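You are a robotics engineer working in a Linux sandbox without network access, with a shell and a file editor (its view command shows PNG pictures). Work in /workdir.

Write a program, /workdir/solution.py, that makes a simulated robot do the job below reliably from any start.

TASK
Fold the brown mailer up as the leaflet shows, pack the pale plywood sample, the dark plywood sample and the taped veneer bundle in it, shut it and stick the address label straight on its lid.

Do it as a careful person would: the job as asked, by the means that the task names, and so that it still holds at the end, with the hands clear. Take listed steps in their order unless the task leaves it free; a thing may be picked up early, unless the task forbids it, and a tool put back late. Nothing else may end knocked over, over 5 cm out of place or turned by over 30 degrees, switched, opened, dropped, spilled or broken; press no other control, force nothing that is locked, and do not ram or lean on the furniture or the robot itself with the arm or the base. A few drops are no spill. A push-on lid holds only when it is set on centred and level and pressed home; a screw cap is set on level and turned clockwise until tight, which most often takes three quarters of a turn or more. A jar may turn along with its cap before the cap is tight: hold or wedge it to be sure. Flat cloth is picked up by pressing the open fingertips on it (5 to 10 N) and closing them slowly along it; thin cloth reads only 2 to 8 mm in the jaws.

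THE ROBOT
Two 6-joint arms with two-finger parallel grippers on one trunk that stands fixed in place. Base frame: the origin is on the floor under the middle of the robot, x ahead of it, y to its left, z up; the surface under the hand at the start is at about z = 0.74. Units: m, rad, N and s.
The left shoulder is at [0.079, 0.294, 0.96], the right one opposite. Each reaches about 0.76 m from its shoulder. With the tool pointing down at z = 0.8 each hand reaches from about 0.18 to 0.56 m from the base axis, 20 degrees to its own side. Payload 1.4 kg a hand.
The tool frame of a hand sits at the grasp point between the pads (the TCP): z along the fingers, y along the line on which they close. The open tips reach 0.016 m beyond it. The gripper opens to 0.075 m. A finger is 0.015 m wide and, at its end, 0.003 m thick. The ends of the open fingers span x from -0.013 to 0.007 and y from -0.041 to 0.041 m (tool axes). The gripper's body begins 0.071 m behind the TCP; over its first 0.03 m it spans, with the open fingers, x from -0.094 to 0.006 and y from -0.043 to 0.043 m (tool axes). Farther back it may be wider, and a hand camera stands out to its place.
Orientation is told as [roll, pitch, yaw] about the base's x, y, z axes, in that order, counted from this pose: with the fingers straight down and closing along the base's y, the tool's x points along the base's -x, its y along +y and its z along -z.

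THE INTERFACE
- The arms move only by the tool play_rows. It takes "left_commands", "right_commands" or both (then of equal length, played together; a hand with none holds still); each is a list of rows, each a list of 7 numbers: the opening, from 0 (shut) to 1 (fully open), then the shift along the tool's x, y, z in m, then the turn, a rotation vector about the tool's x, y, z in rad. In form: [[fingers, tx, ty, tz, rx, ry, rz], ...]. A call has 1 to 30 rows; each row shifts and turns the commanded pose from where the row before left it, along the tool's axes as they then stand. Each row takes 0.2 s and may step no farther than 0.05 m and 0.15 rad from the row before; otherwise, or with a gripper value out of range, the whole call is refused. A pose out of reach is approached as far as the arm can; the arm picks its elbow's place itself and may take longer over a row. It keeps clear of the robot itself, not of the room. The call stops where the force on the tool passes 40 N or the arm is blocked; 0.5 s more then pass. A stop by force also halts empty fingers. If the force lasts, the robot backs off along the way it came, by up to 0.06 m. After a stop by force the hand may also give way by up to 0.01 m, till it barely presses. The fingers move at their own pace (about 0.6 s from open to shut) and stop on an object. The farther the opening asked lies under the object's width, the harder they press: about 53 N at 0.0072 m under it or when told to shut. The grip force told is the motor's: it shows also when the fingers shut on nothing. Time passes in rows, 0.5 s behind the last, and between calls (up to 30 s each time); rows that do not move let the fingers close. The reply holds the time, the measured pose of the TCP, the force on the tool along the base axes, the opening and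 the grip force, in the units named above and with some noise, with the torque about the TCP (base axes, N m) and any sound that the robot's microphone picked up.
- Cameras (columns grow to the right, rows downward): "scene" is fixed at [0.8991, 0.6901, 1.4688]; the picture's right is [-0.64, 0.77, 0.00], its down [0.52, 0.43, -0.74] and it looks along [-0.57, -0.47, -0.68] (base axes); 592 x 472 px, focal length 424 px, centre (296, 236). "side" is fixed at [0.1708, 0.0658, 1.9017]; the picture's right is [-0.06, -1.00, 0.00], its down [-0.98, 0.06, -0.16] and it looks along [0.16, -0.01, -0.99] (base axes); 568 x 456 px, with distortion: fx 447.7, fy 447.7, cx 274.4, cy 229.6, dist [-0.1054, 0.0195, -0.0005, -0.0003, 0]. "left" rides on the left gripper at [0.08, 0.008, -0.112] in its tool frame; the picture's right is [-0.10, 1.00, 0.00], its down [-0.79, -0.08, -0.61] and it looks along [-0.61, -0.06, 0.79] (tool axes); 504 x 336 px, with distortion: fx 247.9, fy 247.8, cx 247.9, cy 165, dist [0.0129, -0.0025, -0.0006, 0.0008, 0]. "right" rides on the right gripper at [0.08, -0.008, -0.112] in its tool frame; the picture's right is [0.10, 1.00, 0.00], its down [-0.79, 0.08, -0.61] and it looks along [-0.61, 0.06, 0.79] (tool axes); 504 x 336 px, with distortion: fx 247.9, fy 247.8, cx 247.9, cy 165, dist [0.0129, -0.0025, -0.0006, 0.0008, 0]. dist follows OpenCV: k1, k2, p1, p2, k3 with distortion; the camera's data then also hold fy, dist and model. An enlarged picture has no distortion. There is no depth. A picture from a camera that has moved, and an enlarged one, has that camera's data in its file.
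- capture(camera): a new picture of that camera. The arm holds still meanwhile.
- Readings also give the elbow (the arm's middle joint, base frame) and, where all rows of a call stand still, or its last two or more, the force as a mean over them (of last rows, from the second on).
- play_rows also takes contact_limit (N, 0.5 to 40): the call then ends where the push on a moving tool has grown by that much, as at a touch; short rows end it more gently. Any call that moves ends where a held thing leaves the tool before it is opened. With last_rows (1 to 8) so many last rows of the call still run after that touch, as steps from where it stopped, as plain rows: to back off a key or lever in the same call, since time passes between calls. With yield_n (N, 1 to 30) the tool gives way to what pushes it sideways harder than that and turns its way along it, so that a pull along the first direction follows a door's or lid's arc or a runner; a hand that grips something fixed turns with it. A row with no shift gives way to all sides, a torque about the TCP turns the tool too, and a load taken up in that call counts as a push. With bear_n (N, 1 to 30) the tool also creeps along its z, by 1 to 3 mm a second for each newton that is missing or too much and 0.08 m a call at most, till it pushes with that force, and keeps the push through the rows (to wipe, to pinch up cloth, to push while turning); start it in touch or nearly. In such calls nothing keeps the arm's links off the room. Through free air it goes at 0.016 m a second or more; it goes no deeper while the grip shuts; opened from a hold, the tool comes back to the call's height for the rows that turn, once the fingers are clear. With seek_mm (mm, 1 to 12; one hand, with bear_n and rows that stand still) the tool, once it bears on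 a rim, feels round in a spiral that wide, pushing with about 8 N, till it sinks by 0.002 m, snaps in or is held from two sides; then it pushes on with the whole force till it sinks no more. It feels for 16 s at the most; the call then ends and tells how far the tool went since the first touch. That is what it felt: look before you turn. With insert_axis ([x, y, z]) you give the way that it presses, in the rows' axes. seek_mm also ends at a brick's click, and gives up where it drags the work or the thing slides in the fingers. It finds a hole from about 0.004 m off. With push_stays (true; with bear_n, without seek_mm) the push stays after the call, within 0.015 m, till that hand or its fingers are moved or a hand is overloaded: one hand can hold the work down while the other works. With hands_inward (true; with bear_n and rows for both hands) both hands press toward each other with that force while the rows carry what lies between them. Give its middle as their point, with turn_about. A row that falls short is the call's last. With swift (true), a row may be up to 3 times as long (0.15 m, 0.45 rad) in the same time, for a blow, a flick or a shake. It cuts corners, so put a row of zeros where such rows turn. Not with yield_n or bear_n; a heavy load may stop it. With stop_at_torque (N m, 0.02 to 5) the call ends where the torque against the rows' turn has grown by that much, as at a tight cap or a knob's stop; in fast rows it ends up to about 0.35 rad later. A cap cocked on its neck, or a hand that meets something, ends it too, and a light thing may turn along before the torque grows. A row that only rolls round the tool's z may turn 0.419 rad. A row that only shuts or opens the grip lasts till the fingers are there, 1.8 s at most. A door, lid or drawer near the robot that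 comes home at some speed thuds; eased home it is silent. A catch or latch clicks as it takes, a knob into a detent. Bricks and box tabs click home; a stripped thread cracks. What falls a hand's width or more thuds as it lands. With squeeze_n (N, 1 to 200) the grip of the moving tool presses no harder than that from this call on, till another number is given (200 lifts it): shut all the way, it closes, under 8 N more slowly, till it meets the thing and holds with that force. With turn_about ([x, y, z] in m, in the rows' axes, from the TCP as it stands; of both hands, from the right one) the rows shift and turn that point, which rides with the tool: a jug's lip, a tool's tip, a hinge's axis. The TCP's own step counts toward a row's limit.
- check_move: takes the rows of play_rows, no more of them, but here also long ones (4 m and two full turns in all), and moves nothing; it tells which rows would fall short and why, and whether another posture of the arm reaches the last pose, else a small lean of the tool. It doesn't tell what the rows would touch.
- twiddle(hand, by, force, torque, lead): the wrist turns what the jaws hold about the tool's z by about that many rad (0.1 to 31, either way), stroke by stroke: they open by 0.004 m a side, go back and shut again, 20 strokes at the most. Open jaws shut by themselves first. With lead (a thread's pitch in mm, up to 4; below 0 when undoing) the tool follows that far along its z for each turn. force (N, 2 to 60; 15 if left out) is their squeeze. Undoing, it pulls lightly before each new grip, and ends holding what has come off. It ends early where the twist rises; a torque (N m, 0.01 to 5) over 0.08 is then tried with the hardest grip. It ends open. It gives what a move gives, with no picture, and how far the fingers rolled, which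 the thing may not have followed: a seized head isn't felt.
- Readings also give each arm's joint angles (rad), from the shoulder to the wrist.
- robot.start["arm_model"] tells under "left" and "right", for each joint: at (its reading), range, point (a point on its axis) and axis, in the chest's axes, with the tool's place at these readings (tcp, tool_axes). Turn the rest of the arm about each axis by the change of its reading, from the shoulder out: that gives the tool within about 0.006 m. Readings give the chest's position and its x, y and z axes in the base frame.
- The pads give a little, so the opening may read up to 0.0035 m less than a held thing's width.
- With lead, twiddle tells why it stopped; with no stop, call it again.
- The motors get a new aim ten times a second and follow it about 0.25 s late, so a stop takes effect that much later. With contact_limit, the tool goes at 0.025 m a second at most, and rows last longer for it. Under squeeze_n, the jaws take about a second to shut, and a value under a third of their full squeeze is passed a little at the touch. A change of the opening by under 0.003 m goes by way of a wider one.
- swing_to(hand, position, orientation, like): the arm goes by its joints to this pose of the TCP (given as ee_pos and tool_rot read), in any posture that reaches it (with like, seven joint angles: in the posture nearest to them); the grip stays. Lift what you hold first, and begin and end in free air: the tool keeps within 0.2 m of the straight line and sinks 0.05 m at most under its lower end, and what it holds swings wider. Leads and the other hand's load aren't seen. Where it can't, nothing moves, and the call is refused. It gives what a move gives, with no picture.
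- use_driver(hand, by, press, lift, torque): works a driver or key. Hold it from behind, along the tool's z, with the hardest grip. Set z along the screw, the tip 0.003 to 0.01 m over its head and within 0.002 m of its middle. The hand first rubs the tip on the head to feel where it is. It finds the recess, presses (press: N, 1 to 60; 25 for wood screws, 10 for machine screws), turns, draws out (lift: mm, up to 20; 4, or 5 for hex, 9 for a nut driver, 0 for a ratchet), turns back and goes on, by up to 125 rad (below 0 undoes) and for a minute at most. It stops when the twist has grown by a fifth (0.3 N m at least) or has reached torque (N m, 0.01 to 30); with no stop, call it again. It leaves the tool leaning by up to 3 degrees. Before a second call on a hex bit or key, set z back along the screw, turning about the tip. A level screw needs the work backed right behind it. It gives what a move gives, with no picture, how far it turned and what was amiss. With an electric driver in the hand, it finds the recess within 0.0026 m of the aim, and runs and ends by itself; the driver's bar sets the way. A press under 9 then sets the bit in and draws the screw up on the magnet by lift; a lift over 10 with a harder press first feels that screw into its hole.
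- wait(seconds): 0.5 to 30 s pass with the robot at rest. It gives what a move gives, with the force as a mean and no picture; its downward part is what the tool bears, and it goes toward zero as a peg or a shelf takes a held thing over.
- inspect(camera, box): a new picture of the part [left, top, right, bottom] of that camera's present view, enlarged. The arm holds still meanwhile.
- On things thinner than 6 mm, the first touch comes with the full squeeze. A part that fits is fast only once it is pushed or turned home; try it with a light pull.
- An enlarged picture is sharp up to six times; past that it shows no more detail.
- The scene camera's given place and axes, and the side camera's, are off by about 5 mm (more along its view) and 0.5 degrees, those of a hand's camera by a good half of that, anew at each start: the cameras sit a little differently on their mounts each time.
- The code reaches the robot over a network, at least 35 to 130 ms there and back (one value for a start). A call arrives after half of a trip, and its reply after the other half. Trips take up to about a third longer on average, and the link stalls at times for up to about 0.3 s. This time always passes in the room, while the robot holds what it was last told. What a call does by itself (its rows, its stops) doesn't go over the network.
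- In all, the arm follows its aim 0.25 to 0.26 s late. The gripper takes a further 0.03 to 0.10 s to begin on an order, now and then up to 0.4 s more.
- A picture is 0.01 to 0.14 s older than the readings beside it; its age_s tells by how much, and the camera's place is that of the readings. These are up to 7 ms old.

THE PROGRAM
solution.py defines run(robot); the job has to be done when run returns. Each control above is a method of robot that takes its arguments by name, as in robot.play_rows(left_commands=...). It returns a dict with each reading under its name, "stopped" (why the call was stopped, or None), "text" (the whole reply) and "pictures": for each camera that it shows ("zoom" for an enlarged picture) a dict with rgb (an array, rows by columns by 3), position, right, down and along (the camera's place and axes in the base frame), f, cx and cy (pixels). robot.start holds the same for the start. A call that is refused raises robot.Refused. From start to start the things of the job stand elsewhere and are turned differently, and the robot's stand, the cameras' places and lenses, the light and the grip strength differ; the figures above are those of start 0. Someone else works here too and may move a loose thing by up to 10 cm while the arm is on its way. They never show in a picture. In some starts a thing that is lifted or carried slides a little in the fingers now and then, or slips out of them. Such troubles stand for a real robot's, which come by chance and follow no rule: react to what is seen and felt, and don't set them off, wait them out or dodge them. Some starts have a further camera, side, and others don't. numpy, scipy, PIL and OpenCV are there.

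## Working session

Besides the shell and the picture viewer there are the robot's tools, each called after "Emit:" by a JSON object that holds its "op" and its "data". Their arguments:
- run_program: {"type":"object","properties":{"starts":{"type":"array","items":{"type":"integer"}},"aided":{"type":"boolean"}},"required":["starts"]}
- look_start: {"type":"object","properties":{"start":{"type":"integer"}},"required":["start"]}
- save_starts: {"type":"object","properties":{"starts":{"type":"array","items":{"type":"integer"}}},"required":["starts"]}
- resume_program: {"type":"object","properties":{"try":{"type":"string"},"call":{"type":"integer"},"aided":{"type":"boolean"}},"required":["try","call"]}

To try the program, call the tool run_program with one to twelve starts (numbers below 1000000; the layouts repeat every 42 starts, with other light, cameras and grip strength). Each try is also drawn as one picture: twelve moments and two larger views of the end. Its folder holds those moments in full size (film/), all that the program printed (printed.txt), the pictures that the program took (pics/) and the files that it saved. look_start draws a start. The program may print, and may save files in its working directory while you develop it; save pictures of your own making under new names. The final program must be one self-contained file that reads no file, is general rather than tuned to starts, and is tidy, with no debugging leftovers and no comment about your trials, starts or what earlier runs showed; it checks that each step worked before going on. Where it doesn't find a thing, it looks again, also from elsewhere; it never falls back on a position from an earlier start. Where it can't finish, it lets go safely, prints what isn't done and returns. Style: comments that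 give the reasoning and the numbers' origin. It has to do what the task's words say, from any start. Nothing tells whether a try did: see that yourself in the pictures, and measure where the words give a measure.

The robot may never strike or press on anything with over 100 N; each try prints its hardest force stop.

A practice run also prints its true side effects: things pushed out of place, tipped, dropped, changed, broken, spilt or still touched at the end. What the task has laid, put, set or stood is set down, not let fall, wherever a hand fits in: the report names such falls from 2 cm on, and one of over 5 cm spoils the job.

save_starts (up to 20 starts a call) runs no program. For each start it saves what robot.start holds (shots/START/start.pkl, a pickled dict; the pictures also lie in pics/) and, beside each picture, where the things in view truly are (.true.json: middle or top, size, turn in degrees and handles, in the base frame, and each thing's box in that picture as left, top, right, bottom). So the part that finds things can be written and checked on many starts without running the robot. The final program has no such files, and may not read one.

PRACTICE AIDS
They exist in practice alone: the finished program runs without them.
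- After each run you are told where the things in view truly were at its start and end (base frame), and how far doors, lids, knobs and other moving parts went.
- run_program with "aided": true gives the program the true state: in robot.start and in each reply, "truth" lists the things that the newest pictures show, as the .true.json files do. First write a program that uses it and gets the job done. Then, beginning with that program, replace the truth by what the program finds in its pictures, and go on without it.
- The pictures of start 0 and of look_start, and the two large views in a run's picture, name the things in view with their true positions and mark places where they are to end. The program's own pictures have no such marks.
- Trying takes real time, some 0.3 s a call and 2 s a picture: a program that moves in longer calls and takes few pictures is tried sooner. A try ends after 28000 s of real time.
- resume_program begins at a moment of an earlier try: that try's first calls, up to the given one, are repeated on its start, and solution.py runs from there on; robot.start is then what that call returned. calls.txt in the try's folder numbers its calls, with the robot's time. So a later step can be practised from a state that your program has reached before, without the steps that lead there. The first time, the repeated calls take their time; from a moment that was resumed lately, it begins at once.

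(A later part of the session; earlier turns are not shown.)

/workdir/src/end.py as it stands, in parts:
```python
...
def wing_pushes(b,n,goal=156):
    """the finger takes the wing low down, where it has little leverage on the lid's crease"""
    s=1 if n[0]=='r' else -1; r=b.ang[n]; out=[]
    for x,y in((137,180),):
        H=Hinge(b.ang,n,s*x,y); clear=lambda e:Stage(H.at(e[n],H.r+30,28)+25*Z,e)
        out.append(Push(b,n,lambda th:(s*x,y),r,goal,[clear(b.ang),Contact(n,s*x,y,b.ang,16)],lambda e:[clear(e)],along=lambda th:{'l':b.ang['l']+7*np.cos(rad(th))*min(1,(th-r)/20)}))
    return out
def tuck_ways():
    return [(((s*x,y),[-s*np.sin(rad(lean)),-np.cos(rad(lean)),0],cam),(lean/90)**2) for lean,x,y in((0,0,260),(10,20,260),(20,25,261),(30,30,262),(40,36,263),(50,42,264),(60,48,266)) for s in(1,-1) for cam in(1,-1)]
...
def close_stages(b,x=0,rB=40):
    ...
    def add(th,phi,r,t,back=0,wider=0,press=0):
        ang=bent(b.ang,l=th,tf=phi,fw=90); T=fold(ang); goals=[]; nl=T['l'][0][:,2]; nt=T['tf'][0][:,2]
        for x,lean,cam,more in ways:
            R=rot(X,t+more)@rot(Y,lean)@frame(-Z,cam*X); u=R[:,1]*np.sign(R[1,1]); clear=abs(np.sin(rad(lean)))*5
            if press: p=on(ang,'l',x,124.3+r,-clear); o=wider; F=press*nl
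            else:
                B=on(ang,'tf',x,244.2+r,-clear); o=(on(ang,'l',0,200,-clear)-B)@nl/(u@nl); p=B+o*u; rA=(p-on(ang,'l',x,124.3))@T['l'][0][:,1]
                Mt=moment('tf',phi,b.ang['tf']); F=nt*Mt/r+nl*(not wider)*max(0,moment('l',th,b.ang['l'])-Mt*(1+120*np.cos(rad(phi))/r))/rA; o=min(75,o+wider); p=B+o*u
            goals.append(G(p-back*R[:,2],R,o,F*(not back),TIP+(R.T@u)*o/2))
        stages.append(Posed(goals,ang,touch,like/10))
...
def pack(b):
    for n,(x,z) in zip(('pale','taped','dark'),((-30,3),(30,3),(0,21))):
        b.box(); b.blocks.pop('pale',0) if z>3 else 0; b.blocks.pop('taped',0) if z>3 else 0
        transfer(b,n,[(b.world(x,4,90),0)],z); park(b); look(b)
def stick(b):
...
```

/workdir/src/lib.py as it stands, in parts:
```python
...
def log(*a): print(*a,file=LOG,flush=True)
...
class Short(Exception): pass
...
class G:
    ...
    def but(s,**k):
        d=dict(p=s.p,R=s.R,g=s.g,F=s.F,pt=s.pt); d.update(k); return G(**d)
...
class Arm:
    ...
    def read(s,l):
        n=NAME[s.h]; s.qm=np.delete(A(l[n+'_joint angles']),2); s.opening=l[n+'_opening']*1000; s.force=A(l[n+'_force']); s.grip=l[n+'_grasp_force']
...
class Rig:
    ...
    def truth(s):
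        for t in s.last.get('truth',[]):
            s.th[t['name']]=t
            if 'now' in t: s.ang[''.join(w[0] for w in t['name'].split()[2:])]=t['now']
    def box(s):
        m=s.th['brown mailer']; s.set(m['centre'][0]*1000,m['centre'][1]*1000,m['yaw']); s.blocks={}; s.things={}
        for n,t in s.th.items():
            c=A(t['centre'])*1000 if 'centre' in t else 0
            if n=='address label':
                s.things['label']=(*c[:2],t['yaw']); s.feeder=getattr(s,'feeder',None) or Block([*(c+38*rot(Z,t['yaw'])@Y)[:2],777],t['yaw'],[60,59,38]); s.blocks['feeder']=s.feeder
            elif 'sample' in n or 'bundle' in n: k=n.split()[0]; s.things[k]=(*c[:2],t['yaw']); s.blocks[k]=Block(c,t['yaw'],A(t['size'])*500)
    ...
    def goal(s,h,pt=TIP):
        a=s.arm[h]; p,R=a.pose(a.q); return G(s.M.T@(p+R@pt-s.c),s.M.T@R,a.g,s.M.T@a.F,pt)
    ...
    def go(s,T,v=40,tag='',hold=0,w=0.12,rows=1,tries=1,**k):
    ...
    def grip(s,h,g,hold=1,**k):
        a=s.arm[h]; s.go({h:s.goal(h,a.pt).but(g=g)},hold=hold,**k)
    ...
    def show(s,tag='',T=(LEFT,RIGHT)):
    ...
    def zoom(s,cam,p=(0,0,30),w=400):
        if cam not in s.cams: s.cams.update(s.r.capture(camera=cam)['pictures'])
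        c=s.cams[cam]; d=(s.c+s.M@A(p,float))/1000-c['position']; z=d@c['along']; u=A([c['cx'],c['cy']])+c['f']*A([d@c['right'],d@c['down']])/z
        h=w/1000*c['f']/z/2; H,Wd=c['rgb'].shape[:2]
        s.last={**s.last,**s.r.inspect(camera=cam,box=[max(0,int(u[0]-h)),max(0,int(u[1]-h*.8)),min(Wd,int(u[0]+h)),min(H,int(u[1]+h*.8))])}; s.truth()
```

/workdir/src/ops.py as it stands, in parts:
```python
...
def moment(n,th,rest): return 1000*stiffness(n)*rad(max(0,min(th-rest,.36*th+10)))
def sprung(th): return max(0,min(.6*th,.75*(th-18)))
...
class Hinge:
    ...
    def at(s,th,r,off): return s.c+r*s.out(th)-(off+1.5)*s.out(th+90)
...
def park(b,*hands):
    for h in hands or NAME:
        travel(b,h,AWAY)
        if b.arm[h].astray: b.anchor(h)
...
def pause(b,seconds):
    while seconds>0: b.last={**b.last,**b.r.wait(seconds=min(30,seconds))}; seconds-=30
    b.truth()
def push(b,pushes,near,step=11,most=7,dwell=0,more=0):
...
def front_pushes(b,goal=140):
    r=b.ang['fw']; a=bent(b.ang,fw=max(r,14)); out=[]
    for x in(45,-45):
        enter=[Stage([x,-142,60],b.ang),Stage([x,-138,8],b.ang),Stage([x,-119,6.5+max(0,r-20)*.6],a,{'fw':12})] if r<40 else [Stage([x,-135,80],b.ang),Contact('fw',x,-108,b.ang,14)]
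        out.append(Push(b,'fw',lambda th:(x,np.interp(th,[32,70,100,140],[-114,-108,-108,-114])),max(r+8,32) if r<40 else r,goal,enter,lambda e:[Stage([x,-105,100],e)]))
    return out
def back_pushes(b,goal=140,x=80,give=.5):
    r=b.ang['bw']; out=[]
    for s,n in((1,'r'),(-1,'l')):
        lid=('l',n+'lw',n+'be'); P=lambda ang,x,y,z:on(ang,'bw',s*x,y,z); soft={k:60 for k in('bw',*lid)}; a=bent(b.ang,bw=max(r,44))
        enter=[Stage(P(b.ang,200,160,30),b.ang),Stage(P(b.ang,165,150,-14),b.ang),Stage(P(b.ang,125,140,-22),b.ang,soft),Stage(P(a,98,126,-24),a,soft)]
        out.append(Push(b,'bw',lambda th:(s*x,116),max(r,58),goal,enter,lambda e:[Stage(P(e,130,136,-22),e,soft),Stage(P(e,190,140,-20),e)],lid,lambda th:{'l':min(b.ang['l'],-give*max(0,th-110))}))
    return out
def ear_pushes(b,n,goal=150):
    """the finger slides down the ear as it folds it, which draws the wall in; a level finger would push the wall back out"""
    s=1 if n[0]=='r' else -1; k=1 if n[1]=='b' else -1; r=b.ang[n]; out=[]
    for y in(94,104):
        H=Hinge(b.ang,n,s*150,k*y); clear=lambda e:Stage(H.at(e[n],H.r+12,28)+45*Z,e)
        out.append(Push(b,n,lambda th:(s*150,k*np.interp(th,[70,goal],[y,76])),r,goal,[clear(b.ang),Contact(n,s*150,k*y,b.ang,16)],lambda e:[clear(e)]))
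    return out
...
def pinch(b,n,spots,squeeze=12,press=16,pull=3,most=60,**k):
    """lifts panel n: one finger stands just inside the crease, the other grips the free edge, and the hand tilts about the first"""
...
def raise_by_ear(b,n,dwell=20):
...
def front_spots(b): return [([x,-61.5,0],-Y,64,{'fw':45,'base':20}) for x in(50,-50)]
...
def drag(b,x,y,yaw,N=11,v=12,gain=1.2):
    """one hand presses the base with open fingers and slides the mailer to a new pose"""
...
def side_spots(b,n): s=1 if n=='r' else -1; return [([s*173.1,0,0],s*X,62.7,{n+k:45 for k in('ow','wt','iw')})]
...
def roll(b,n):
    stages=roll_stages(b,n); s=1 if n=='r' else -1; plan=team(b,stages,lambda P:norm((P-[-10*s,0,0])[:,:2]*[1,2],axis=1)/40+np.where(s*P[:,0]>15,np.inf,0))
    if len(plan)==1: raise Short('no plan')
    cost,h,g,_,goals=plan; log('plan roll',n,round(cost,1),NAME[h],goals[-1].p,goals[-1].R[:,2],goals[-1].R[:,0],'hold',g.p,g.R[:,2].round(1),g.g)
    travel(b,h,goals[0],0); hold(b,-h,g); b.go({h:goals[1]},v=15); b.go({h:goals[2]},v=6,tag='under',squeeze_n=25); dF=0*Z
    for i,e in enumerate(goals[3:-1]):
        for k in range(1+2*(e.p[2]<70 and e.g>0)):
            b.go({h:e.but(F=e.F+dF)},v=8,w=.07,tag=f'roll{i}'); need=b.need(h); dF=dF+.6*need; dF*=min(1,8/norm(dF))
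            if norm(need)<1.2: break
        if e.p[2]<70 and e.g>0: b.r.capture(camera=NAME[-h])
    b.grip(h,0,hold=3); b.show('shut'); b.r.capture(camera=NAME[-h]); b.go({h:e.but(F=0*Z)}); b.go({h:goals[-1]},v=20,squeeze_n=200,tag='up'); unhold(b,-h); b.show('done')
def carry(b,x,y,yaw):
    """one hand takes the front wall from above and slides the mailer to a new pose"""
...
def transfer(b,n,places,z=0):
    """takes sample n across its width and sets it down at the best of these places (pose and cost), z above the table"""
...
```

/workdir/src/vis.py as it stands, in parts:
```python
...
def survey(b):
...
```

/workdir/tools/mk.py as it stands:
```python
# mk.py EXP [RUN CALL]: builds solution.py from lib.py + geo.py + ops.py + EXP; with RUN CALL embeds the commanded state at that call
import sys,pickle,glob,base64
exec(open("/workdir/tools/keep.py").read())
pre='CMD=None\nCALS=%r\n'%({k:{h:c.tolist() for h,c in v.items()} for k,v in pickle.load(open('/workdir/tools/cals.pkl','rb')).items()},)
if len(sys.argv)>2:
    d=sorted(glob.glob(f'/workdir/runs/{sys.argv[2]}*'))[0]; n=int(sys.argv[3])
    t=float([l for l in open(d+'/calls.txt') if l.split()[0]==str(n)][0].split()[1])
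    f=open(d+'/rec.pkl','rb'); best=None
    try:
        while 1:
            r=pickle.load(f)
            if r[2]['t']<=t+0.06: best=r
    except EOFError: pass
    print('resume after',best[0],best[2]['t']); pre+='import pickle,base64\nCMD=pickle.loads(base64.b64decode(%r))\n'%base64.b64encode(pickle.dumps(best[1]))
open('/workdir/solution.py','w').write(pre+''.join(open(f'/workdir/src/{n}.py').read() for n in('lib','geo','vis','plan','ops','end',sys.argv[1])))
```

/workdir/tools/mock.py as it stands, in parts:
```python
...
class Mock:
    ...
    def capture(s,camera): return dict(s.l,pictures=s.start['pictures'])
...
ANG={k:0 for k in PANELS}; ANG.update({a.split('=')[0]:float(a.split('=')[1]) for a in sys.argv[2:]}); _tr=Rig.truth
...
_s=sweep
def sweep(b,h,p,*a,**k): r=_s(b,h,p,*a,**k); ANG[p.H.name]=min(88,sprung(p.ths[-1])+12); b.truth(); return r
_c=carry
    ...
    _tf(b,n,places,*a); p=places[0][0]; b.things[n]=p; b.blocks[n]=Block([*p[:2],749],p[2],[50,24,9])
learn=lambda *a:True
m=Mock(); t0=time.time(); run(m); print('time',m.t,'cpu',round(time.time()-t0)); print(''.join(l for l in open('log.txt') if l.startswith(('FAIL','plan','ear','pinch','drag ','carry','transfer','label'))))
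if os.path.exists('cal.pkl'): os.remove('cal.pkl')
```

```bash
cd /workdir; python3 - <<'E'
s=open('src/end.py').read()
s=s.replace("Mt=moment('tf',phi,b.ang['tf'])","Mt=.68*moment('tf',phi,b.ang['tf'])").replace("max(0,moment('l',th,b.ang['l'])","max(0,.9*moment('l',th,b.ang['l'])")
open('src/end.py','w').write(s)
s=open('src/ops.py').read()
s=s.replace("""    b.grip(h,0,hold=3); b.show('shut'); b.r.capture(camera=NAME[-h]); b.go({h:e.but(F=0*Z)});""","""    b.grip(h,0,hold=3); b.show('shut'); b.r.capture(camera=NAME[-h]); b.grip(h,3,squeeze_n=50); b.grip(h,0,hold=3); b.show('hard'); b.go({h:e.but(p=b.at(h,e.pt),g=0,F=-12*Z)},hold=3,tag='down'); b.go({h:e.but(F=0*Z)}); b.grip(h,20,squeeze_n=200);""")
s=s.replace("max(r,58),goal,enter","max(r,58) if r<50 else r,goal,enter")
open('src/ops.py','w').write(s)
E
cat > src/x9.py <<'E'
def retreat(b):
    for h in NAME:
        if norm(b.at(h)[:2])<260 and b.at(h)[2]<260:
            g=b.goal(h).but(p=b.at(h),F=0*Z); b.go({h:g.but(g=max(g.g,b.arm[h].opening+12*(b.arm[h].opening>1)).clip(0,75) if 0 else min(75,b.arm[h].opening+12*(b.arm[h].opening>1)))},squeeze_n=200); g=b.goal(h); b.go({h:g.but(p=g.p-70*g.R[:,2])},v=20)
    park(b)
def look(b):
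    for c in('side','scene'):
        if c in b.cams or c=='scene': b.zoom(c,(0,0,60),520)
    b.box(); log('ANG',b.last['t'],{k:round(v) for k,v in b.ang.items() if abs(v)>2})
def until(b,done,step,tries=3):
    for i in range(tries):
        if done and done(b.ang): return
        try: step(i); park(b); ok=True
        except Short as e: log('RETRY',e); retreat(b); ok=False
        look(b)
        if ok and not done: return
    if not(done and done(b.ang)): raise Short('gave up')
def first(b,options,*a,**k):
    for pushes in options:
        try: return push(b,pushes,near_hinge,*a,**k)
        except Short as e:
            if str(e)!='no plan': raise
    raise Short('no plan')
def clear_away(b):
    for n,places in(('pale',[((420,440,0),0)]),('dark',[((540,540,30),0)]),('taped',[((340,-480,0),0)])):
        x,y,_=b.things[n]
        if abs(y)<300: transfer(b,n,places); park(b); b.zoom('scene',(0,0,0),1500); b.box()
def upright(b):
    for n,f in(('bw',back_pushes),('fw',front_pushes)):
        if b.ang[n]<84: until(b,None,lambda i:push(b,f(b,94),near_hinge,8,3,dwell=2))
def run(robot):
    b=Rig(robot); low=(-2.4,-3.3,-1.6); goals=[(150,146,141),(146,141),(150,146,141),(154,150,146,141)][VAR%4]
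    try:
        survey(b); clear_away(b); drag(b,425,20,b.yaw,gain=1.4); park(b); look(b)
        until(b,lambda a:a['bw']>22,lambda i:raise_by_ear(b,'bw'))
        until(b,lambda a:a['bw']>70,lambda i:first(b,(back_pushes(b,g) for g in goals),most=9,dwell=15))
        until(b,lambda a:a['fw']>11,lambda i:pinch(b,'fw',front_spots(b),low=low[i%3]),7)
        until(b,lambda a:a['fw']>70,lambda i:first(b,(front_pushes(b,g) for g in goals),most=9,dwell=15))
        until(b,None,lambda i:carry(b,430,0,-90))
        for n in'rl': until(b,lambda a:a[n+'iw']>13,lambda i:pinch(b,n+'iw',side_spots(b,n),low=low[i%3],most=48),7)
        for n in('rbe','rfe','lbe','lfe'): until(b,lambda a:a[n]>72,lambda i:push(b,ear_pushes(b,n,145),near_hinge,22,3,dwell=12))
        for n,y in(('r',50),('l',-50))[::1-2*(VAR==2)]:
            until(b,None,lambda i:carry(b,425,y,-90))
            def once(i): upright(b); roll(b,n)
            until(b,lambda a:a[n+'wt']>70,once,2)
        until(b,None,lambda i:carry(b,410,0,-90))
        for n in('rlw','llw'): until(b,lambda a:a[n]>65,lambda i:push(b,wing_pushes(b,n),near_hinge,16,4,dwell=12))
        pack(b)
        until(b,lambda a:a['tf']>42,lambda i:twist(b,'tf',tuck_ways(),[[{'tf':g,'l':-8},{'l':0,'tf':.6*g-3}] for g in(95,88,80)],press=3))
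        until(b,None,lambda i:close(b)); pause(b,20); look(b)
        stick(b); park(b); look(b)
    except Short as e: log('FAIL',e); look(b)
E
sed -i 's/g.but(g=max(g.g,b.arm\[h\].opening+12\*(b.arm\[h\].opening>1)).clip(0,75) if 0 else min/g.but(g=min/' src/x9.py
cat >> tools/mock.py <<'E'
E
python3 - <<'E'
s=open('/workdir/tools/mock.py').read()
s=s.replace("learn=lambda","""_r=roll
def roll(b,n): _r(b,n); ANG.update({n+k:90 for k in('ow','wt','iw')},fw=90,bw=90); b.truth()
_tw=twist
def twist(b,n,*a,**k): _tw(b,n,*a,**k); ANG[n]=50; b.truth()
_cl=close
def close(b): _cl(b); ANG.update(l=90,tf=90); b.truth()
learn=lambda""").replace("ANG[p.H.name]=min(88,sprung(p.ths[-1])+12)","ANG[p.H.name]=82 if p.H.name in('fw','bw') else 88").replace("('FAIL',","('FAIL','RETRY','press ',")
open('/workdir/tools/mock.py','w').write(s)
E
export OMP_NUM_THREADS=1; python3 tools/mk.py x9; (python3 tools/mock.py 33 > /tmp/m33 2>&1 &  python3 tools/mock.py 37 >/tmp/m37 2>&1; wait); cut -c1-170 /tmp/m33; cut -c1-100 /tmp/m37
```

```text
time 836.7999999999989 cpu 39
transfer pale 0.0 left [-215.7  -96.7    4. ] [ 0.  0. -1.] [-404.5 -185.3    4. ]
drag 0.0 -1 [0.  0.  4.5] [ 0.  0. -1.]
drag 29.8 L[-18 -43 4] d[0 0 0] F[0 0 0] o72 
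ear bw 1.2 right (1, 1, 1, 26) 60 hold [-44.  -22.    4.5] [ 0.  0. -1.] 56
plan bw 13.8 right 80 hold [ 44.  -44.    4.5] [ 0.   0.7 -0.7] 0
pinch fw 4.8 right top 36 beta 26 [ 50.  -57.    4.9] [ 0.9  0.  -0.4]
plan fw 20.1 left -45 hold [66.  22.   4.5] [-0.2  0.1 -1. ] 0
carry 0.0 -1 [ 30.  -67.3  42.6] [ 0.   0.1 -1. ]
carry 242.9 L[67 -40 43] d[0 0 0] F[0 0 0] 
pinch riw 0.2 right top 48 beta 26 [168.6   0.    4.9] [ 0.  -0.9 -0.4]
pinch liw 0.2 left top 48 beta 26 [-168.6    0.     4.9] [ 0.  -0.9 -0.4]
plan rbe 8.0 right 150 hold [-66.  -22.    4.5] [-0.1  0.2 -1. ] 56
plan rfe 5.3 right 150 hold [-66.  -44.    4.5] [ 0.  0. -1.] 56
plan lbe 10.0 left -150 hold [22.   0.   4.5] [-0.5  0.1 -0.9] 56
plan lfe 6.3 left -150 hold [22.   0.   4.5] [-0.5 -0.1 -0.9] 56
carry 0.0 -1 [ 30.  -67.3  42.6] [ 0.   0.1 -1. ]
carry 424.4 L[-20 -72 42] d[0 0 0] F[0 0 0] 
plan bw 10.5 right 80 hold [ 22.  -22.    4.5] [ 0.2  0.4 -0.9] 0
plan fw 9.6 right 45 hold [-22.    0.    4.5] [ 0.5 -0.1 -0.9] 56
plan roll r 8.7 right [ 88. -12.  85.] [ 0.   0.3 -0.9] [ 0.  -0.9 -0.3] hold [-44.    0.    4.5] [ 0.5  0.  -0.9] 56
carry 0.0 -1 [-30.  -61.5  43. ] [ 0.  0. -1.]
carry 546.0 L[70 -62 43] d[0 0 0] F[0 0 0] 
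plan roll l 8.7 left [-88. -12.  85.] [ 0.   0.3 -0.9] [ 0.  -0.9 -0.3] hold [44.   0.   4.5] [-0.5  0.  -0.9] 56
carry 0.0 -1 [-30.  -61.5  43. ] [ 0.  0. -1.]
carry 608.2 L[-79 -78 42] d[0 0 0] F[0 0 0] 
plan rlw 13.6 right 137 hold [-66.  -44.    4.5] [ 0.  0. -1.] 56
plan llw 13.7 left -137 hold [ 66.  -44.    4.5] [ 0.  0. -1.] 56
transfer pale 1.4 left [-440.    10.     6.9] [ 0.   0.6 -0.8] [-30.    4.    9.9]
transfer taped 1.4 right [497.   89.    6.9] [-0.5  0.4 -0.8] [30.   4.   9.9]
transfer dark 1.4 left [-325.   227.     6.9] [ 0.1  0.6 -0.8] [ 0.   4.  27.9]
plan twist tf 2.7 right [{'tf': 95, 'l': -8}, {'l': 0, 'tf': 54.0}] [ 36.   61.5 203. ] [-0.6 -0.  -0.8] [ 0.8 -0.  -0.6] None
plan close 2.2 left [  0.   51.8 177.1] [ 0.5  0.1 -0.9] [56, 56, 59, 61, 54, 46, 47, 53, 60, 62, 61, 75, 75, 75, 75]
press 796.2 L[0 -16 72] d[0 0 0] F[0 0 0] o75 
label 0.4444444444444444 [ 0.2  0.8 -0.6]
press 0.0022139481734484434

time 815.0999999999991 cpu 39
drag 0.0 -1 [0.  0.  4.5] [ 0.  0. -1.]
drag 10.4 L[2 -12 4] d[0 0 0] F[0 -1 0] o72 
ear bw 1.2 right (1, 1, 1, 32) 60 hold [-44.  -22.    4.5] [ 0.  0. -1.] 56
plan bw 18.7 left -80 hold [-66.  -44.    4.5] [ 0.   0.7 -0.7] 0
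pinch fw 4.8 left top 36 beta 26 [ 50.  -57.    4.9] [-0.9  0.  -0.4]
plan fw 23.3 right 45 hold [-66.   22.    4.5] [ 0.4  0.2 -0.9] 0
carry 0.0 -1 [ 30.  -67.3  42.6] [ 0.   0.1 -1. ]
carry 216.4 L[45 -63 43] d[0 0 0] F[0 -1 0] 
pinch riw 0.2 right top 48 beta 26 [168.6   0.    4.9] [ 0.  -0.9 -0.4]
pinch liw 0.2 left top 48 beta 26 [-168.6    0.     4.9] [ 0.  -0.9 -0.4]
plan rbe 7.5 right 150 hold [-66.  -22.    4.5] [-0.1  0.2 -1. ] 56
plan rfe 5.3 right 150 hold [-66.  -44.    4.5] [ 0.  0. -1.] 56
plan lbe 10.0 left -150 hold [22.   0.   4.5] [-0.5  0.1 -0.9] 56
plan lfe 6.3 left -150 hold [22.   0.   4.5] [-0.5 -0.1 -0.9] 56
carry 0.0 -1 [ 30.  -67.3  42.6] [ 0.   0.1 -1. ]
carry 399.3 L[-20 -72 42] d[0 0 0] F[0 0 0] 
plan bw 13.3 left -80 hold [-22.  -22.    4.5] [-0.2  0.4 -0.9] 0
plan fw 9.6 right 45 hold [-22.    0.    4.5] [ 0.5 -0.1 -0.9] 56
plan roll r 8.7 right [ 88. -12.  85.] [ 0.   0.3 -0.9] [ 0.  -0.9 -0.3] hold [-44.    0.    4.5] [ 
carry 0.0 -1 [-30.  -61.5  43. ] [ 0.  0. -1.]
carry 519.7 L[70 -61 43] d[0 0 0] F[0 0 0] 
plan roll l 8.8 left [-88. -12.  85.] [ 0.   0.3 -0.9] [ 0.  -0.9 -0.3] hold [44.   0.   4.5] [-0.5 
carry 0.0 -1 [-30.  -61.5  43. ] [ 0.  0. -1.]
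carry 583.7 L[-79 -78 42] d[0 0 0] F[0 0 0] 
plan rlw 13.7 right 137 hold [-66.  -44.    4.5] [ 0.  0. -1.] 56
plan llw 13.7 left -137 hold [ 66.  -44.    4.5] [ 0.  0. -1.] 56
transfer pale 1.4 left [-347.    57.     6.9] [-0.2  0.6 -0.8] [-30.    4.    9.9]
transfer taped 1.5 right [363.  -50.    6.9] [-0.6  0.1 -0.8] [30.   4.   9.9]
transfer dark 1.4 left [-536.    69.     6.9] [-0.6 -0.2 -0.8] [ 0.   4.  27.9]
plan twist tf 3.0 right [{'tf': 95, 'l': -8}, {'l': 0, 'tf': 54.0}] [ 36.   61.5 203. ] [-0.6 -0.  -
plan close 2.2 left [  0.   51.8 177.1] [ 0.5  0.1 -0.9] [56, 56, 59, 61, 54, 46, 47, 53, 60, 62, 61
press 774.1 L[0 -16 72] d[0 0 0] F[0 0 0] o75 
label 0.6400000000000001 [-0.3  0.9 -0.4]
press 0.015770774585390526
```

Emit:
{"op": "run_program", "data": {"starts": [33,75,117,159,37,79], "aided": true}}

```text
start 33: the program ran to its end; ended at 824 s after 446 calls; force stops 0; side effects: none; picture: runs/051_start33/film.png
truly, at the start (base frame, m): brown mailer middle [0.448, -0.004, 0.741], turned -111.0 degrees; pale plywood sample middle [0.435, 0.232, 0.749], turned 64.0 degrees; brown mailer inside top [0.452, -0.005, 0.743], turned -111.0 degrees; dark plywood sample middle [0.637, 0.325, 0.749], turned -10.0 degrees; taped veneer bundle middle [0.499, -0.497, 0.749], turned 51.0 degrees; address label middle [0.698, -0.405, 0.815], turned -107.0 degrees; brown mailer front wall middle [0.361, 0.029, 0.741], turned to 0.0 degrees (shut 90.0, open 0.0); brown mailer left front ear middle [0.407, 0.148, 0.741], turned to -0.0 degrees (shut 90.0, open 0.0); brown mailer left outer wall middle [0.495, 0.123, 0.741], turned to 0.0 degrees (shut 90.0, open 0.0); brown mailer right front ear middle [0.317, -0.09, 0.741],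 turned to -0.0 degrees (shut 90.0, open 0.0); brown mailer left wall top middle [0.508, 0.155, 0.741], turned to 0.0 degrees (shut 90.0, open 0.0); brown mailer left inner wall middle [0.52, 0.188, 0.741], turned to 0.0 degrees (shut 90.0, open 0.0); brown mailer right outer wall middle [0.4, -0.13, 0.741], turned to 0.0 degrees (shut 90.0, open 0.0); brown mailer back wall middle [0.535, -0.036, 0.741], turned to -0.0 degrees (shut 90.0, open 0.0); brown mailer left back ear middle [0.578, 0.083, 0.741], turned to 0.0 degrees (shut 90.0, open 0.0); brown mailer right wall top middle [0.388, -0.163, 0.741], turned to 0.0 degrees (shut 90.0, open 0.0)
truly, at the end (base frame, m): brown mailer middle [0.427, 0.026, 0.741], turned -95.0 degrees; pale plywood sample middle [0.408, 0.435, 0.749], turned -179.0 degrees; brown mailer inside top [0.431, 0.026, 0.743], turned -95.0 degrees; dark plywood sample middle [0.637, 0.325, 0.749], turned -10.0 degrees; taped veneer bundle middle [0.499, -0.497, 0.749], turned 51.0 degrees; address label middle [0.698, -0.405, 0.815], turned -107.0 degrees; brown mailer left lid wing middle [0.524, 0.133, 0.859], turned to -0.0 degrees (shut 90.0, open 0.0); brown mailer left inner wall middle [0.446, 0.229, 0.749], turned to 15.2 degrees (shut 90.0, open 0.0); brown mailer right lid wing middle [0.502, -0.097, 0.859], turned to 0.9 degrees (shut 90.0, open 0.0); brown mailer right inner wall middle [0.408, -0.176, 0.75], turned to 16.6 degrees (shut 90.0, open 0.0); brown mailer left front ear middle [0.4, 0.135, 0.774], turned to 76.7 degrees (shut 90.0, open 0.0); brown mailer left wall top middle [0.443, 0.195, 0.742], turned to -1.1 degrees (shut 90.0, open 0.0); brown mailer left outer wall middle [0.44, 0.161, 0.742], turned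 to 0.1 degrees (shut 90.0, open 0.0); brown mailer right wall top middle [0.411, -0.143, 0.742], turned to -1.4 degrees (shut 90.0, open 0.0); brown mailer left back ear middle [0.485, 0.117, 0.78], turned to 98.4 degrees (shut 90.0, open 0.0); brown mailer tuck flap middle [0.511, 0.018, 0.946], turned to -0.2 degrees (shut 90.0, open 0.0)
truly, parts that move: brown mailer front wall turns from 90 (shut) to 0 (open) degrees: 0 at the start, 0 to 143 on the way, 85.7 at the end; brown mailer left front ear turns from 90 (shut) to 0 (open) degrees: -0 at the start, -18.7 to 158.6 on the way, 76.7 at the end; brown mailer left outer wall turns from 90 (shut) to 0 (open) degrees: 0 at the start, -0.2 to 1.4 on the way, 0.1 at the end; brown mailer right front ear turns from 90 (shut) to 0 (open) degrees: -0 at the start, -18.7 to 156.8 on the way, 76 at the end; brown mailer left wall top turns from 90 (shut) to 0 (open) degrees: 0 at the start, -1.5 to 10 on the way, -1.1 at the end; brown mailer left inner wall turns from 90 (shut) to 0 (open) degrees: 0 at the start, -0.2 to 47.2 on the way, 15.2 at the end; brown mailer right outer wall turns from 90 (shut) to 0 (open) degrees: 0 at the start, -2.7 to 0.5 on the way, 0.1 at the end; brown mailer back wall turns from 90 (shut) to 0 (open) degrees: -0 at the start, -0 to 145.4 on the way, 65 at the end

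start 75: the program ran to its end; ended at 965 s after 552 calls; force stops 0; side effects: none; picture: runs/051_start75/film.png
truly, at the start (base frame, m): brown mailer middle [0.448, -0.004, 0.741], turned -111.0 degrees; pale plywood sample middle [0.435, 0.232, 0.749], turned 64.0 degrees; brown mailer inside top [0.452, -0.005, 0.743], turned -111.0 degrees; dark plywood sample middle [0.637, 0.325, 0.749], turned -10.0 degrees; taped veneer bundle middle [0.499, -0.497, 0.749], turned 51.0 degrees; address label middle [0.698, -0.405, 0.815], turned -107.0 degrees; brown mailer left front ear middle [0.407, 0.148, 0.741], turned to -0.0 degrees (shut 90.0, open 0.0); brown mailer front wall middle [0.361, 0.029, 0.741], turned to 0.0 degrees (shut 90.0, open 0.0); brown mailer left outer wall middle [0.495, 0.123, 0.741], turned to 0.0 degrees (shut 90.0, open 0.0); brown mailer left wall top middle [0.508, 0.155, 0.741], turned to 0.0 degrees (shut 90.0, open 0.0); brown mailer left inner wall middle [0.52, 0.188, 0.741], turned to 0.0 degrees (shut 90.0, open 0.0); brown mailer right front ear middle [0.317, -0.09, 0.741], turned to -0.0 degrees (shut 90.0, open 0.0); brown mailer left back ear middle [0.578, 0.083, 0.741], turned to 0.0 degrees (shut 90.0, open 0.0); brown mailer right outer wall middle [0.4, -0.13, 0.741], turned to 0.0 degrees (shut 90.0, open 0.0); brown mailer back wall middle [0.535, -0.036, 0.741], turned to -0.0 degrees (shut 90.0, open 0.0); brown mailer right wall top middle [0.388, -0.163, 0.741], turned to 0.0 degrees (shut 90.0, open 0.0)
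truly, at the end (base frame, m): brown mailer middle [0.42, -0.015, 0.741], turned -120.0 degrees; pale plywood sample middle [0.409, 0.436, 0.749], turned -179.0 degrees; brown mailer inside top [0.423, -0.017, 0.743], turned -120.0 degrees; dark plywood sample middle [0.637, 0.325, 0.749], turned -10.0 degrees; taped veneer bundle middle [0.499, -0.497, 0.749], turned 51.0 degrees; address label middle [0.698, -0.405, 0.815], turned -107.0 degrees; brown mailer right lid wing middle [0.444, -0.162, 0.861], turned to 0.6 degrees (shut 90.0, open 0.0); brown mailer right inner wall middle [0.319, -0.192, 0.749], turned to 15.0 degrees (shut 90.0, open 0.0); brown mailer tuck flap middle [0.521, -0.073, 0.945], turned to 1.0 degrees (shut 90.0, open 0.0); brown mailer right back ear middle [0.407, -0.125, 0.778], turned to 85.9 degrees (shut 90.0, open 0.0); brown mailer right wall top middle [0.335, -0.163, 0.742], turned to -1.4 degrees (shut 90.0, open 0.0); brown mailer left front ear middle [0.434, 0.099, 0.778], turned to 76.6 degrees (shut 90.0, open 0.0); brown mailer lid middle [0.501, -0.062, 0.86], turned to 0.0 degrees (shut 90.0, open 0.0); brown mailer right outer wall middle [0.353, -0.132, 0.742], turned to 0.1 degrees (shut 90.0, open 0.0); brown mailer right front ear middle [0.328, -0.085, 0.778], turned to 77.0 degrees (shut 90.0, open 0.0); brown mailer left inner wall middle [0.52, 0.161, 0.749], turned to 15.8 degrees (shut 90.0, open 0.0)
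truly, parts that move: brown mailer left front ear turns from 90 (shut) to 0 (open) degrees: -0 at the start, -22.4 to 158.8 on the way, 76.6 at the end; brown mailer front wall turns from 90 (shut) to 0 (open) degrees: 0 at the start, 0 to 144.4 on the way, 73.5 at the end; brown mailer left outer wall turns from 90 (shut) to 0 (open) degrees: 0 at the start, -0.2 to 0.7 on the way, 0.1 at the end; brown mailer left wall top turns from 90 (shut) to 0 (open) degrees: 0 at the start, -1.6 to 10.1 on the way, -1 at the end; brown mailer left inner wall turns from 90 (shut) to 0 (open) degrees: 0 at the start, -0.2 to 47.6 on the way, 15.8 at the end; brown mailer right front ear turns from 90 (shut) to 0 (open) degrees: -0 at the start, -22.4 to 158.8 on the way, 77 at the end; brown mailer left back ear turns from 90 (shut) to 0 (open) degrees: 0 at the start, -8.6 to 156.3 on the way, 92.6 at the end; brown mailer right outer wall turns from 90 (shut) to 0 (open) degrees: 0 at the start, -0.2 to 0.5 on the way, 0.1 at the end

start 117: the program ran to its end; ended at 968 s after 550 calls; force stops 0; side effects: none; picture: runs/051_start117/film.png
truly, at the start (base frame, m): brown mailer middle [0.448, -0.004, 0.741], turned -111.0 degrees; pale plywood sample middle [0.435, 0.232, 0.749], turned 64.0 degrees; brown mailer inside top [0.452, -0.005, 0.743], turned -111.0 degrees; dark plywood sample middle [0.637, 0.325, 0.749], turned -10.0 degrees; taped veneer bundle middle [0.499, -0.497, 0.749], turned 51.0 degrees; address label middle [0.698, -0.405, 0.815], turned -107.0 degrees; brown mailer right inner wall middle [0.376, -0.195, 0.741], turned to 0.0 degrees (shut 90.0, open 0.0); brown mailer front wall middle [0.361, 0.029, 0.741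], turned to 0.0 degrees (shut 90.0, open 0.0); brown mailer right wall top middle [0.388, -0.163, 0.741], turned to 0.0 degrees (shut 90.0, open 0.0); brown mailer left front ear middle [0.407, 0.148, 0.741], turned to -0.0 degrees (shut 90.0, open 0.0); brown mailer right outer wall middle [0.4, -0.13, 0.741], turned to 0.0 degrees (shut 90.0, open 0.0); brown mailer right front ear middle [0.317, -0.09, 0.741], turned to -0.0 degrees (shut 90.0, open 0.0); brown mailer left outer wall middle [0.495, 0.123, 0.741], turned to 0.0 degrees (shut 90.0, open 0.0); brown mailer right back ear middle [0.489, -0.155, 0.741], turned to 0.0 degrees (shut 90.0, open 0.0); brown mailer left wall top middle [0.508, 0.155, 0.741], turned to 0.0 degrees (shut 90.0, open 0.0); brown mailer left inner wall middle [0.52, 0.188, 0.741], turned to 0.0 degrees (shut 90.0, open 0.0)
truly, at the end (base frame, m): brown mailer middle [0.373, -0.008, 0.741], turned -80.0 degrees; pale plywood sample middle [0.409, 0.435, 0.749], turned -180.0 degrees; brown mailer inside top [0.377, -0.007, 0.743], turned -80.0 degrees; dark plywood sample middle [0.637, 0.325, 0.749], turned -10.0 degrees; taped veneer bundle middle [0.499, -0.497, 0.749], turned 51.0 degrees; address label middle [0.698, -0.405, 0.815], turned -107.0 degrees; brown mailer left lid wing middle [0.466, 0.125, 0.853], turned to 0.9 degrees (shut 90.0, open 0.0); brown mailer right inner wall middle [0.408, -0.208, 0.751], turned to 15.7 degrees (shut 90.0, open 0.0); brown mailer left wall top middle [0.35, 0.123, 0.801], turned to 25.1 degrees (shut 90.0, open 0.0); brown mailer left inner wall middle [0.355, 0.095, 0.815], turned to 71.0 degrees (shut 90.0, open 0.0); brown mailer right lid wing middle [0.506, -0.102, 0.853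], turned to 0.7 degrees (shut 90.0, open 0.0); brown mailer right wall top middle [0.403, -0.175, 0.742], turned to 0.5 degrees (shut 90.0, open 0.0); brown mailer right front ear middle [0.346, -0.113, 0.779], turned to 92.4 degrees (shut 90.0, open 0.0); brown mailer left outer wall middle [0.353, 0.108, 0.769], turned to 61.8 degrees (shut 90.0, open 0.0); brown mailer left back ear middle [0.405, 0.099, 0.781], turned to 89.9 degrees (shut 90.0, open 0.0); brown mailer right outer wall middle [0.397, -0.141, 0.742], turned to 0.5 degrees (shut 90.0, open 0.0)
truly, parts that move: brown mailer right inner wall turns from 90 (shut) to 0 (open) degrees: 0 at the start, 0 to 45.7 on the way, 15.7 at the end; brown mailer front wall turns from 90 (shut) to 0 (open) degrees: 0 at the start, 0 to 149.4 on the way, 72.2 at the end; brown mailer right wall top turns from 90 (shut) to 0 (open) degrees: 0 at the start, -1.6 to 8.9 on the way, 0.5 at the end; brown mailer left front ear turns from 90 (shut) to 0 (open) degrees: -0 at the start, -35.7 to 160.8 on the way, 96.2 at the end; brown mailer right outer wall turns from 90 (shut) to 0 (open) degrees: 0 at the start, -0.7 to 0.8 on the way, 0.5 at the end; brown mailer right front ear turns from 90 (shut) to 0 (open) degrees: -0 at the start, -38.6 to 156.3 on the way, 92.4 at the end; brown mailer left outer wall turns from 90 (shut) to 0 (open) degrees: 0 at the start, -0.2 to 106.6 on the way, 61.8 at the end; brown mailer right back ear turns from 90 (shut) to 0 (open) degrees: 0 at the start, -24.6 to 153.6 on the way, 91.1 at the end

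start 159: the program ran to its end; ended at 1017 s after 556 calls; force stops 0; side effects: none; picture: runs/051_start159/film.png
truly, at the start (base frame, m): brown mailer middle [0.448, -0.004, 0.741], turned -111.0 degrees; pale plywood sample middle [0.435, 0.232, 0.749], turned 64.0 degrees; brown mailer inside top [0.452, -0.005, 0.743], turned -111.0 degrees; dark plywood sample middle [0.637, 0.325, 0.749], turned -10.0 degrees; taped veneer bundle middle [0.499, -0.497, 0.749], turned 51.0 degrees; address label middle [0.698, -0.405, 0.815], turned -107.0 degrees; brown mailer left front ear middle [0.407, 0.148, 0.741], turned to -0.0 degrees (shut 90.0, open 0.0); brown mailer left inner wall middle [0.52, 0.188, 0.741], turned to 0.0 degrees (shut 90.0, open 0.0); brown mailer left wall top middle [0.508, 0.155, 0.741], turned to 0.0 degrees (shut 90.0, open 0.0); brown mailer right inner wall middle [0.376, -0.195, 0.741], turned to 0.0 degrees (shut 90.0, open 0.0); brown mailer left outer wall middle [0.495, 0.123, 0.741], turned to 0.0 degrees (shut 90.0, open 0.0)
truly, at the end (base frame, m): brown mailer middle [0.416, 0.025, 0.741], turned -100.0 degrees; pale plywood sample middle [0.408, 0.434, 0.749], turned -179.0 degrees; brown mailer inside top [0.42, 0.024, 0.743], turned -100.0 degrees; dark plywood sample middle [0.637, 0.325, 0.749], turned -10.0 degrees; taped veneer bundle middle [0.499, -0.497, 0.749], turned 51.0 degrees; address label middle [0.698, -0.405, 0.815], turned -107.0 degrees; brown mailer right lid wing middle [0.478, -0.104, 0.863], turned to 0.8 degrees (shut 90.0, open 0.0); brown mailer left lid wing middle [0.52, 0.124, 0.863], turned to -0.9 degrees (shut 90.0, open 0.0); brown mailer left inner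 wall middle [0.452, 0.225, 0.749], turned to 15.3 degrees (shut 90.0, open 0.0); brown mailer right wall top middle [0.391, -0.115, 0.795], turned to 30.8 degrees (shut 90.0, open 0.0); brown mailer left front ear middle [0.399, 0.135, 0.773], turned to 79.6 degrees (shut 90.0, open 0.0); brown mailer left wall top middle [0.447, 0.192, 0.742], turned to -1.1 degrees (shut 90.0, open 0.0); brown mailer right inner wall middle [0.396, -0.088, 0.81], turned to 74.6 degrees (shut 90.0, open 0.0); brown mailer left outer wall middle [0.44, 0.158, 0.742], turned to 0.1 degrees (shut 90.0, open 0.0); brown mailer left back ear middle [0.472, 0.113, 0.776], turned to 95.9 degrees (shut 90.0, open 0.0); brown mailer right outer wall middle [0.394, -0.096, 0.766], turned to 51.8 degrees (shut 90.0, open 0.0)
truly, parts that move: brown mailer left front ear turns from 90 (shut) to 0 (open) degrees: -0 at the start, -69.4 to 152.8 on the way, 79.6 at the end; brown mailer left inner wall turns from 90 (shut) to 0 (open) degrees: 0 at the start, -0.1 to 47.5 on the way, 15.3 at the end; brown mailer left wall top turns from 90 (shut) to 0 (open) degrees: 0 at the start, -1.6 to 9.9 on the way, -1.1 at the end; brown mailer right inner wall turns from 90 (shut) to 0 (open) degrees: 0 at the start, -0.1 to 128.5 on the way, 74.6 at the end; brown mailer left outer wall turns from 90 (shut) to 0 (open) degrees: 0 at the start, -0.2 to 0.8 on the way, 0.1 at the end; brown mailer right wall top turns from 90 (shut) to 0 (open) degrees: 0 at the start, -3.7 to 57.9 on the way, 30.8 at the end; brown mailer right outer wall turns from 90 (shut) to 0 (open) degrees: 0 at the start, -0.9 to 90.5 on the way, 51.8 at the end; brown mailer right back ear turns from 90 (shut) to 0 (open) degrees: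 0 at the start, -23 to 152.7 on the way, 88.5 at the end

start 37: the program ran to its end; ended at 620 s after 344 calls; force stops 1, the hardest at 40 N; side effects: none; picture: runs/051_start37/film.png
truly, at the start (base frame, m): brown mailer middle [0.433, 0.022, 0.741], turned -87.0 degrees; pale plywood sample middle [0.467, 0.347, 0.749], turned -161.0 degrees; brown mailer inside top [0.437, 0.022, 0.743], turned -87.0 degrees; dark plywood sample middle [0.479, 0.536, 0.749], turned 110.0 degrees; taped veneer bundle middle [0.36, -0.363, 0.749], turned -102.0 degrees; address label middle [0.64, -0.236, 0.815], turned -53.0 degrees; brown mailer right inner wall middle [0.444, -0.182, 0.741], turned to 0.0 degrees (shut 90.0, open 0.0); brown mailer right wall top middle [0.442, -0.148, 0.741], turned to 0.0 degrees (shut 90.0, open 0.0); brown mailer left inner wall middle [0.422, 0.226, 0.741], turned to 0.0 degrees (shut 90.0, open 0.0); brown mailer right front ear middle [0.348, -0.11, 0.741], turned to -0.0 degrees (shut 90.0, open 0.0); brown mailer right outer wall middle [0.44, -0.113, 0.741], turned to 0.0 degrees (shut 90.0, open 0.0); brown mailer left wall top middle [0.424, 0.192, 0.741], turned to 0.0 degrees (shut 90.0, open 0.0)
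truly, at the end (base frame, m): brown mailer middle [0.463, 0.044, 0.741], turned -61.0 degrees; pale plywood sample middle [0.467, 0.347, 0.749], turned -161.0 degrees; brown mailer inside top [0.466, 0.046, 0.743], turned -61.0 degrees; dark plywood sample middle [0.479, 0.536, 0.749], turned 110.0 degrees; taped veneer bundle middle [0.36, -0.363, 0.749], turned -102.0 degrees; address label middle [0.64, -0.236, 0.815], turned -53.0 degrees; brown mailer left lid wing middle [0.489, 0.191, 0.861], turned to 0.3 degrees (shut 90.0, open 0.0); brown mailer left inner wall middle [0.363, 0.221, 0.75], turned to 16.4 degrees (shut 90.0, open 0.0); brown mailer left back ear middle [0.462, 0.189, 0.77], turned to -0.8 degrees (shut 90.0, open 0.0); brown mailer left wall top middle [0.38, 0.192, 0.742], turned to -1.2 degrees (shut 90.0, open 0.0); brown mailer tuck flap middle [0.567, 0.102, 0.944], turned to -0.0 degrees (shut 90.0, open 0.0); brown mailer left front ear middle [0.341, 0.121, 0.771], turned to -10.9 degrees (shut 90.0, open 0.0); brown mailer left outer wall middle [0.397, 0.161, 0.742], turned to 0.3 degrees (shut 90.0, open 0.0); brown mailer lid middle [0.546, 0.09, 0.86], turned to -0.1 degrees (shut 90.0, open 0.0); brown mailer right front ear middle [0.473, -0.096, 0.772], turned to 7.9 degrees (shut 90.0, open 0.0); brown mailer back wall middle [0.524, 0.078, 0.772], turned to 74.1 degrees (shut 90.0, open 0.0)
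truly, parts that move: brown mailer right inner wall turns from 90 (shut) to 0 (open) degrees: 0 at the start, -0.2 to 48.8 on the way, 16.3 at the end; brown mailer right wall top turns from 90 (shut) to 0 (open) degrees: 0 at the start, -1.7 to 8.4 on the way, 1 at the end; brown mailer left inner wall turns from 90 (shut) to 0 (open) degrees: 0 at the start, -0.1 to 49.5 on the way, 16.4 at the end; brown mailer right front ear turns from 90 (shut) to 0 (open) degrees: -0 at the start, -25.5 to 22.7 on the way, 7.9 at the end; brown mailer right outer wall turns from 90 (shut) to 0 (open) degrees: 0 at the start, -1.4 to 0.8 on the way, 0 at the end; brown mailer left wall top turns from 90 (shut) to 0 (open) degrees: 0 at the start, -1.9 to 9.1 on the way, -1.2 at the end; brown mailer left outer wall turns from 90 (shut) to 0 (open) degrees: 0 at the start, -0.2 to 0.8 on the way, 0.3 at the end; brown mailer left front ear turns from 90 (shut) to 0 (open) degrees: -0 at the start, -25.5 to 0.1 on the way, -10.9 at the end

start 79: the program ran to its end; ended at 912 s after 505 calls; force stops 0; side effects: none; picture: runs/051_start79/film.png
truly, at the start (base frame, m): brown mailer middle [0.433, 0.022, 0.741], turned -87.0 degrees; pale plywood sample middle [0.467, 0.347, 0.749], turned -161.0 degrees; brown mailer inside top [0.437, 0.022, 0.743], turned -87.0 degrees; dark plywood sample middle [0.479, 0.536, 0.749], turned 110.0 degrees; taped veneer bundle middle [0.36, -0.363, 0.749], turned -102.0 degrees; address label middle [0.64, -0.236, 0.815], turned -53.0 degrees; brown mailer left front ear middle [0.334, 0.144, 0.741], turned to -0.0 degrees (shut 90.0, open 0.0); brown mailer left outer wall middle [0.425, 0.157, 0.741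], turned to 0.0 degrees (shut 90.0, open 0.0); brown mailer left wall top middle [0.424, 0.192, 0.741], turned to 0.0 degrees (shut 90.0, open 0.0); brown mailer front wall middle [0.34, 0.017, 0.741], turned to 0.0 degrees (shut 90.0, open 0.0); brown mailer left inner wall middle [0.422, 0.226, 0.741], turned to 0.0 degrees (shut 90.0, open 0.0); brown mailer right front ear middle [0.348, -0.11, 0.741], turned to -0.0 degrees (shut 90.0, open 0.0); brown mailer left back ear middle [0.517, 0.154, 0.741], turned to 0.0 degrees (shut 90.0, open 0.0); brown mailer right outer wall middle [0.44, -0.113, 0.741], turned to 0.0 degrees (shut 90.0, open 0.0); brown mailer right wall top middle [0.442, -0.148, 0.741], turned to 0.0 degrees (shut 90.0, open 0.0); brown mailer right inner wall middle [0.444, -0.182, 0.741], turned to 0.0 degrees (shut 90.0, open 0.0)
truly, at the end (base frame, m): brown mailer middle [0.423, 0.076, 0.741], turned -91.0 degrees; pale plywood sample middle [0.467, 0.347, 0.749], turned -161.0 degrees; brown mailer inside top [0.427, 0.076, 0.743], turned -91.0 degrees; dark plywood sample middle [0.479, 0.536, 0.749], turned 110.0 degrees; taped veneer bundle middle [0.36, -0.363, 0.749], turned -102.0 degrees; address label middle [0.64, -0.236, 0.815], turned -53.0 degrees; brown mailer left lid wing middle [0.519, 0.189, 0.861], turned to 1.4 degrees (shut 90.0, open 0.0); brown mailer left inner wall middle [0.427, 0.279, 0.75], turned to 16.3 degrees (shut 90.0, open 0.0); brown mailer left front ear middle [0.389, 0.172, 0.773], turned to 100.0 degrees (shut 90.0, open 0.0); brown mailer left wall top middle [0.426, 0.246, 0.742], turned to -1.1 degrees (shut 90.0, open 0.0); brown mailer left back ear middle [0.468, 0.174, 0.778], turned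 to 92.2 degrees (shut 90.0, open 0.0); brown mailer left outer wall middle [0.425, 0.211, 0.742], turned to 0.1 degrees (shut 90.0, open 0.0); brown mailer tuck flap middle [0.54, 0.074, 0.945], turned to -0.0 degrees (shut 90.0, open 0.0); brown mailer lid middle [0.517, 0.074, 0.86], turned to -0.1 degrees (shut 90.0, open 0.0); brown mailer right inner wall middle [0.42, -0.082, 0.788], turned to 71.0 degrees (shut 90.0, open 0.0); brown mailer front wall middle [0.36, 0.077, 0.773], turned to 88.1 degrees (shut 90.0, open 0.0)
truly, parts that move: brown mailer left front ear turns from 90 (shut) to 0 (open) degrees: -0 at the start, -56.5 to 167.5 on the way, 100 at the end; brown mailer left outer wall turns from 90 (shut) to 0 (open) degrees: 0 at the start, -0.2 to 1.8 on the way, 0.1 at the end; brown mailer left wall top turns from 90 (shut) to 0 (open) degrees: 0 at the start, -2 to 9.5 on the way, -1.1 at the end; brown mailer front wall turns from 90 (shut) to 0 (open) degrees: 0 at the start, 0 to 154.3 on the way, 88.1 at the end; brown mailer left inner wall turns from 90 (shut) to 0 (open) degrees: 0 at the start, -0.2 to 49.5 on the way, 16.3 at the end; brown mailer right front ear turns from 90 (shut) to 0 (open) degrees: -0 at the start, -56.5 to 156.8 on the way, 82.5 at the end; brown mailer left back ear turns from 90 (shut) to 0 (open) degrees: 0 at the start, -15.9 to 154.8 on the way, 92.2 at the end; brown mailer right outer wall turns from 90 (shut) to 0 (open) degrees: 0 at the start, -0.2 to 90.9 on the way, 12.4 at the end
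```

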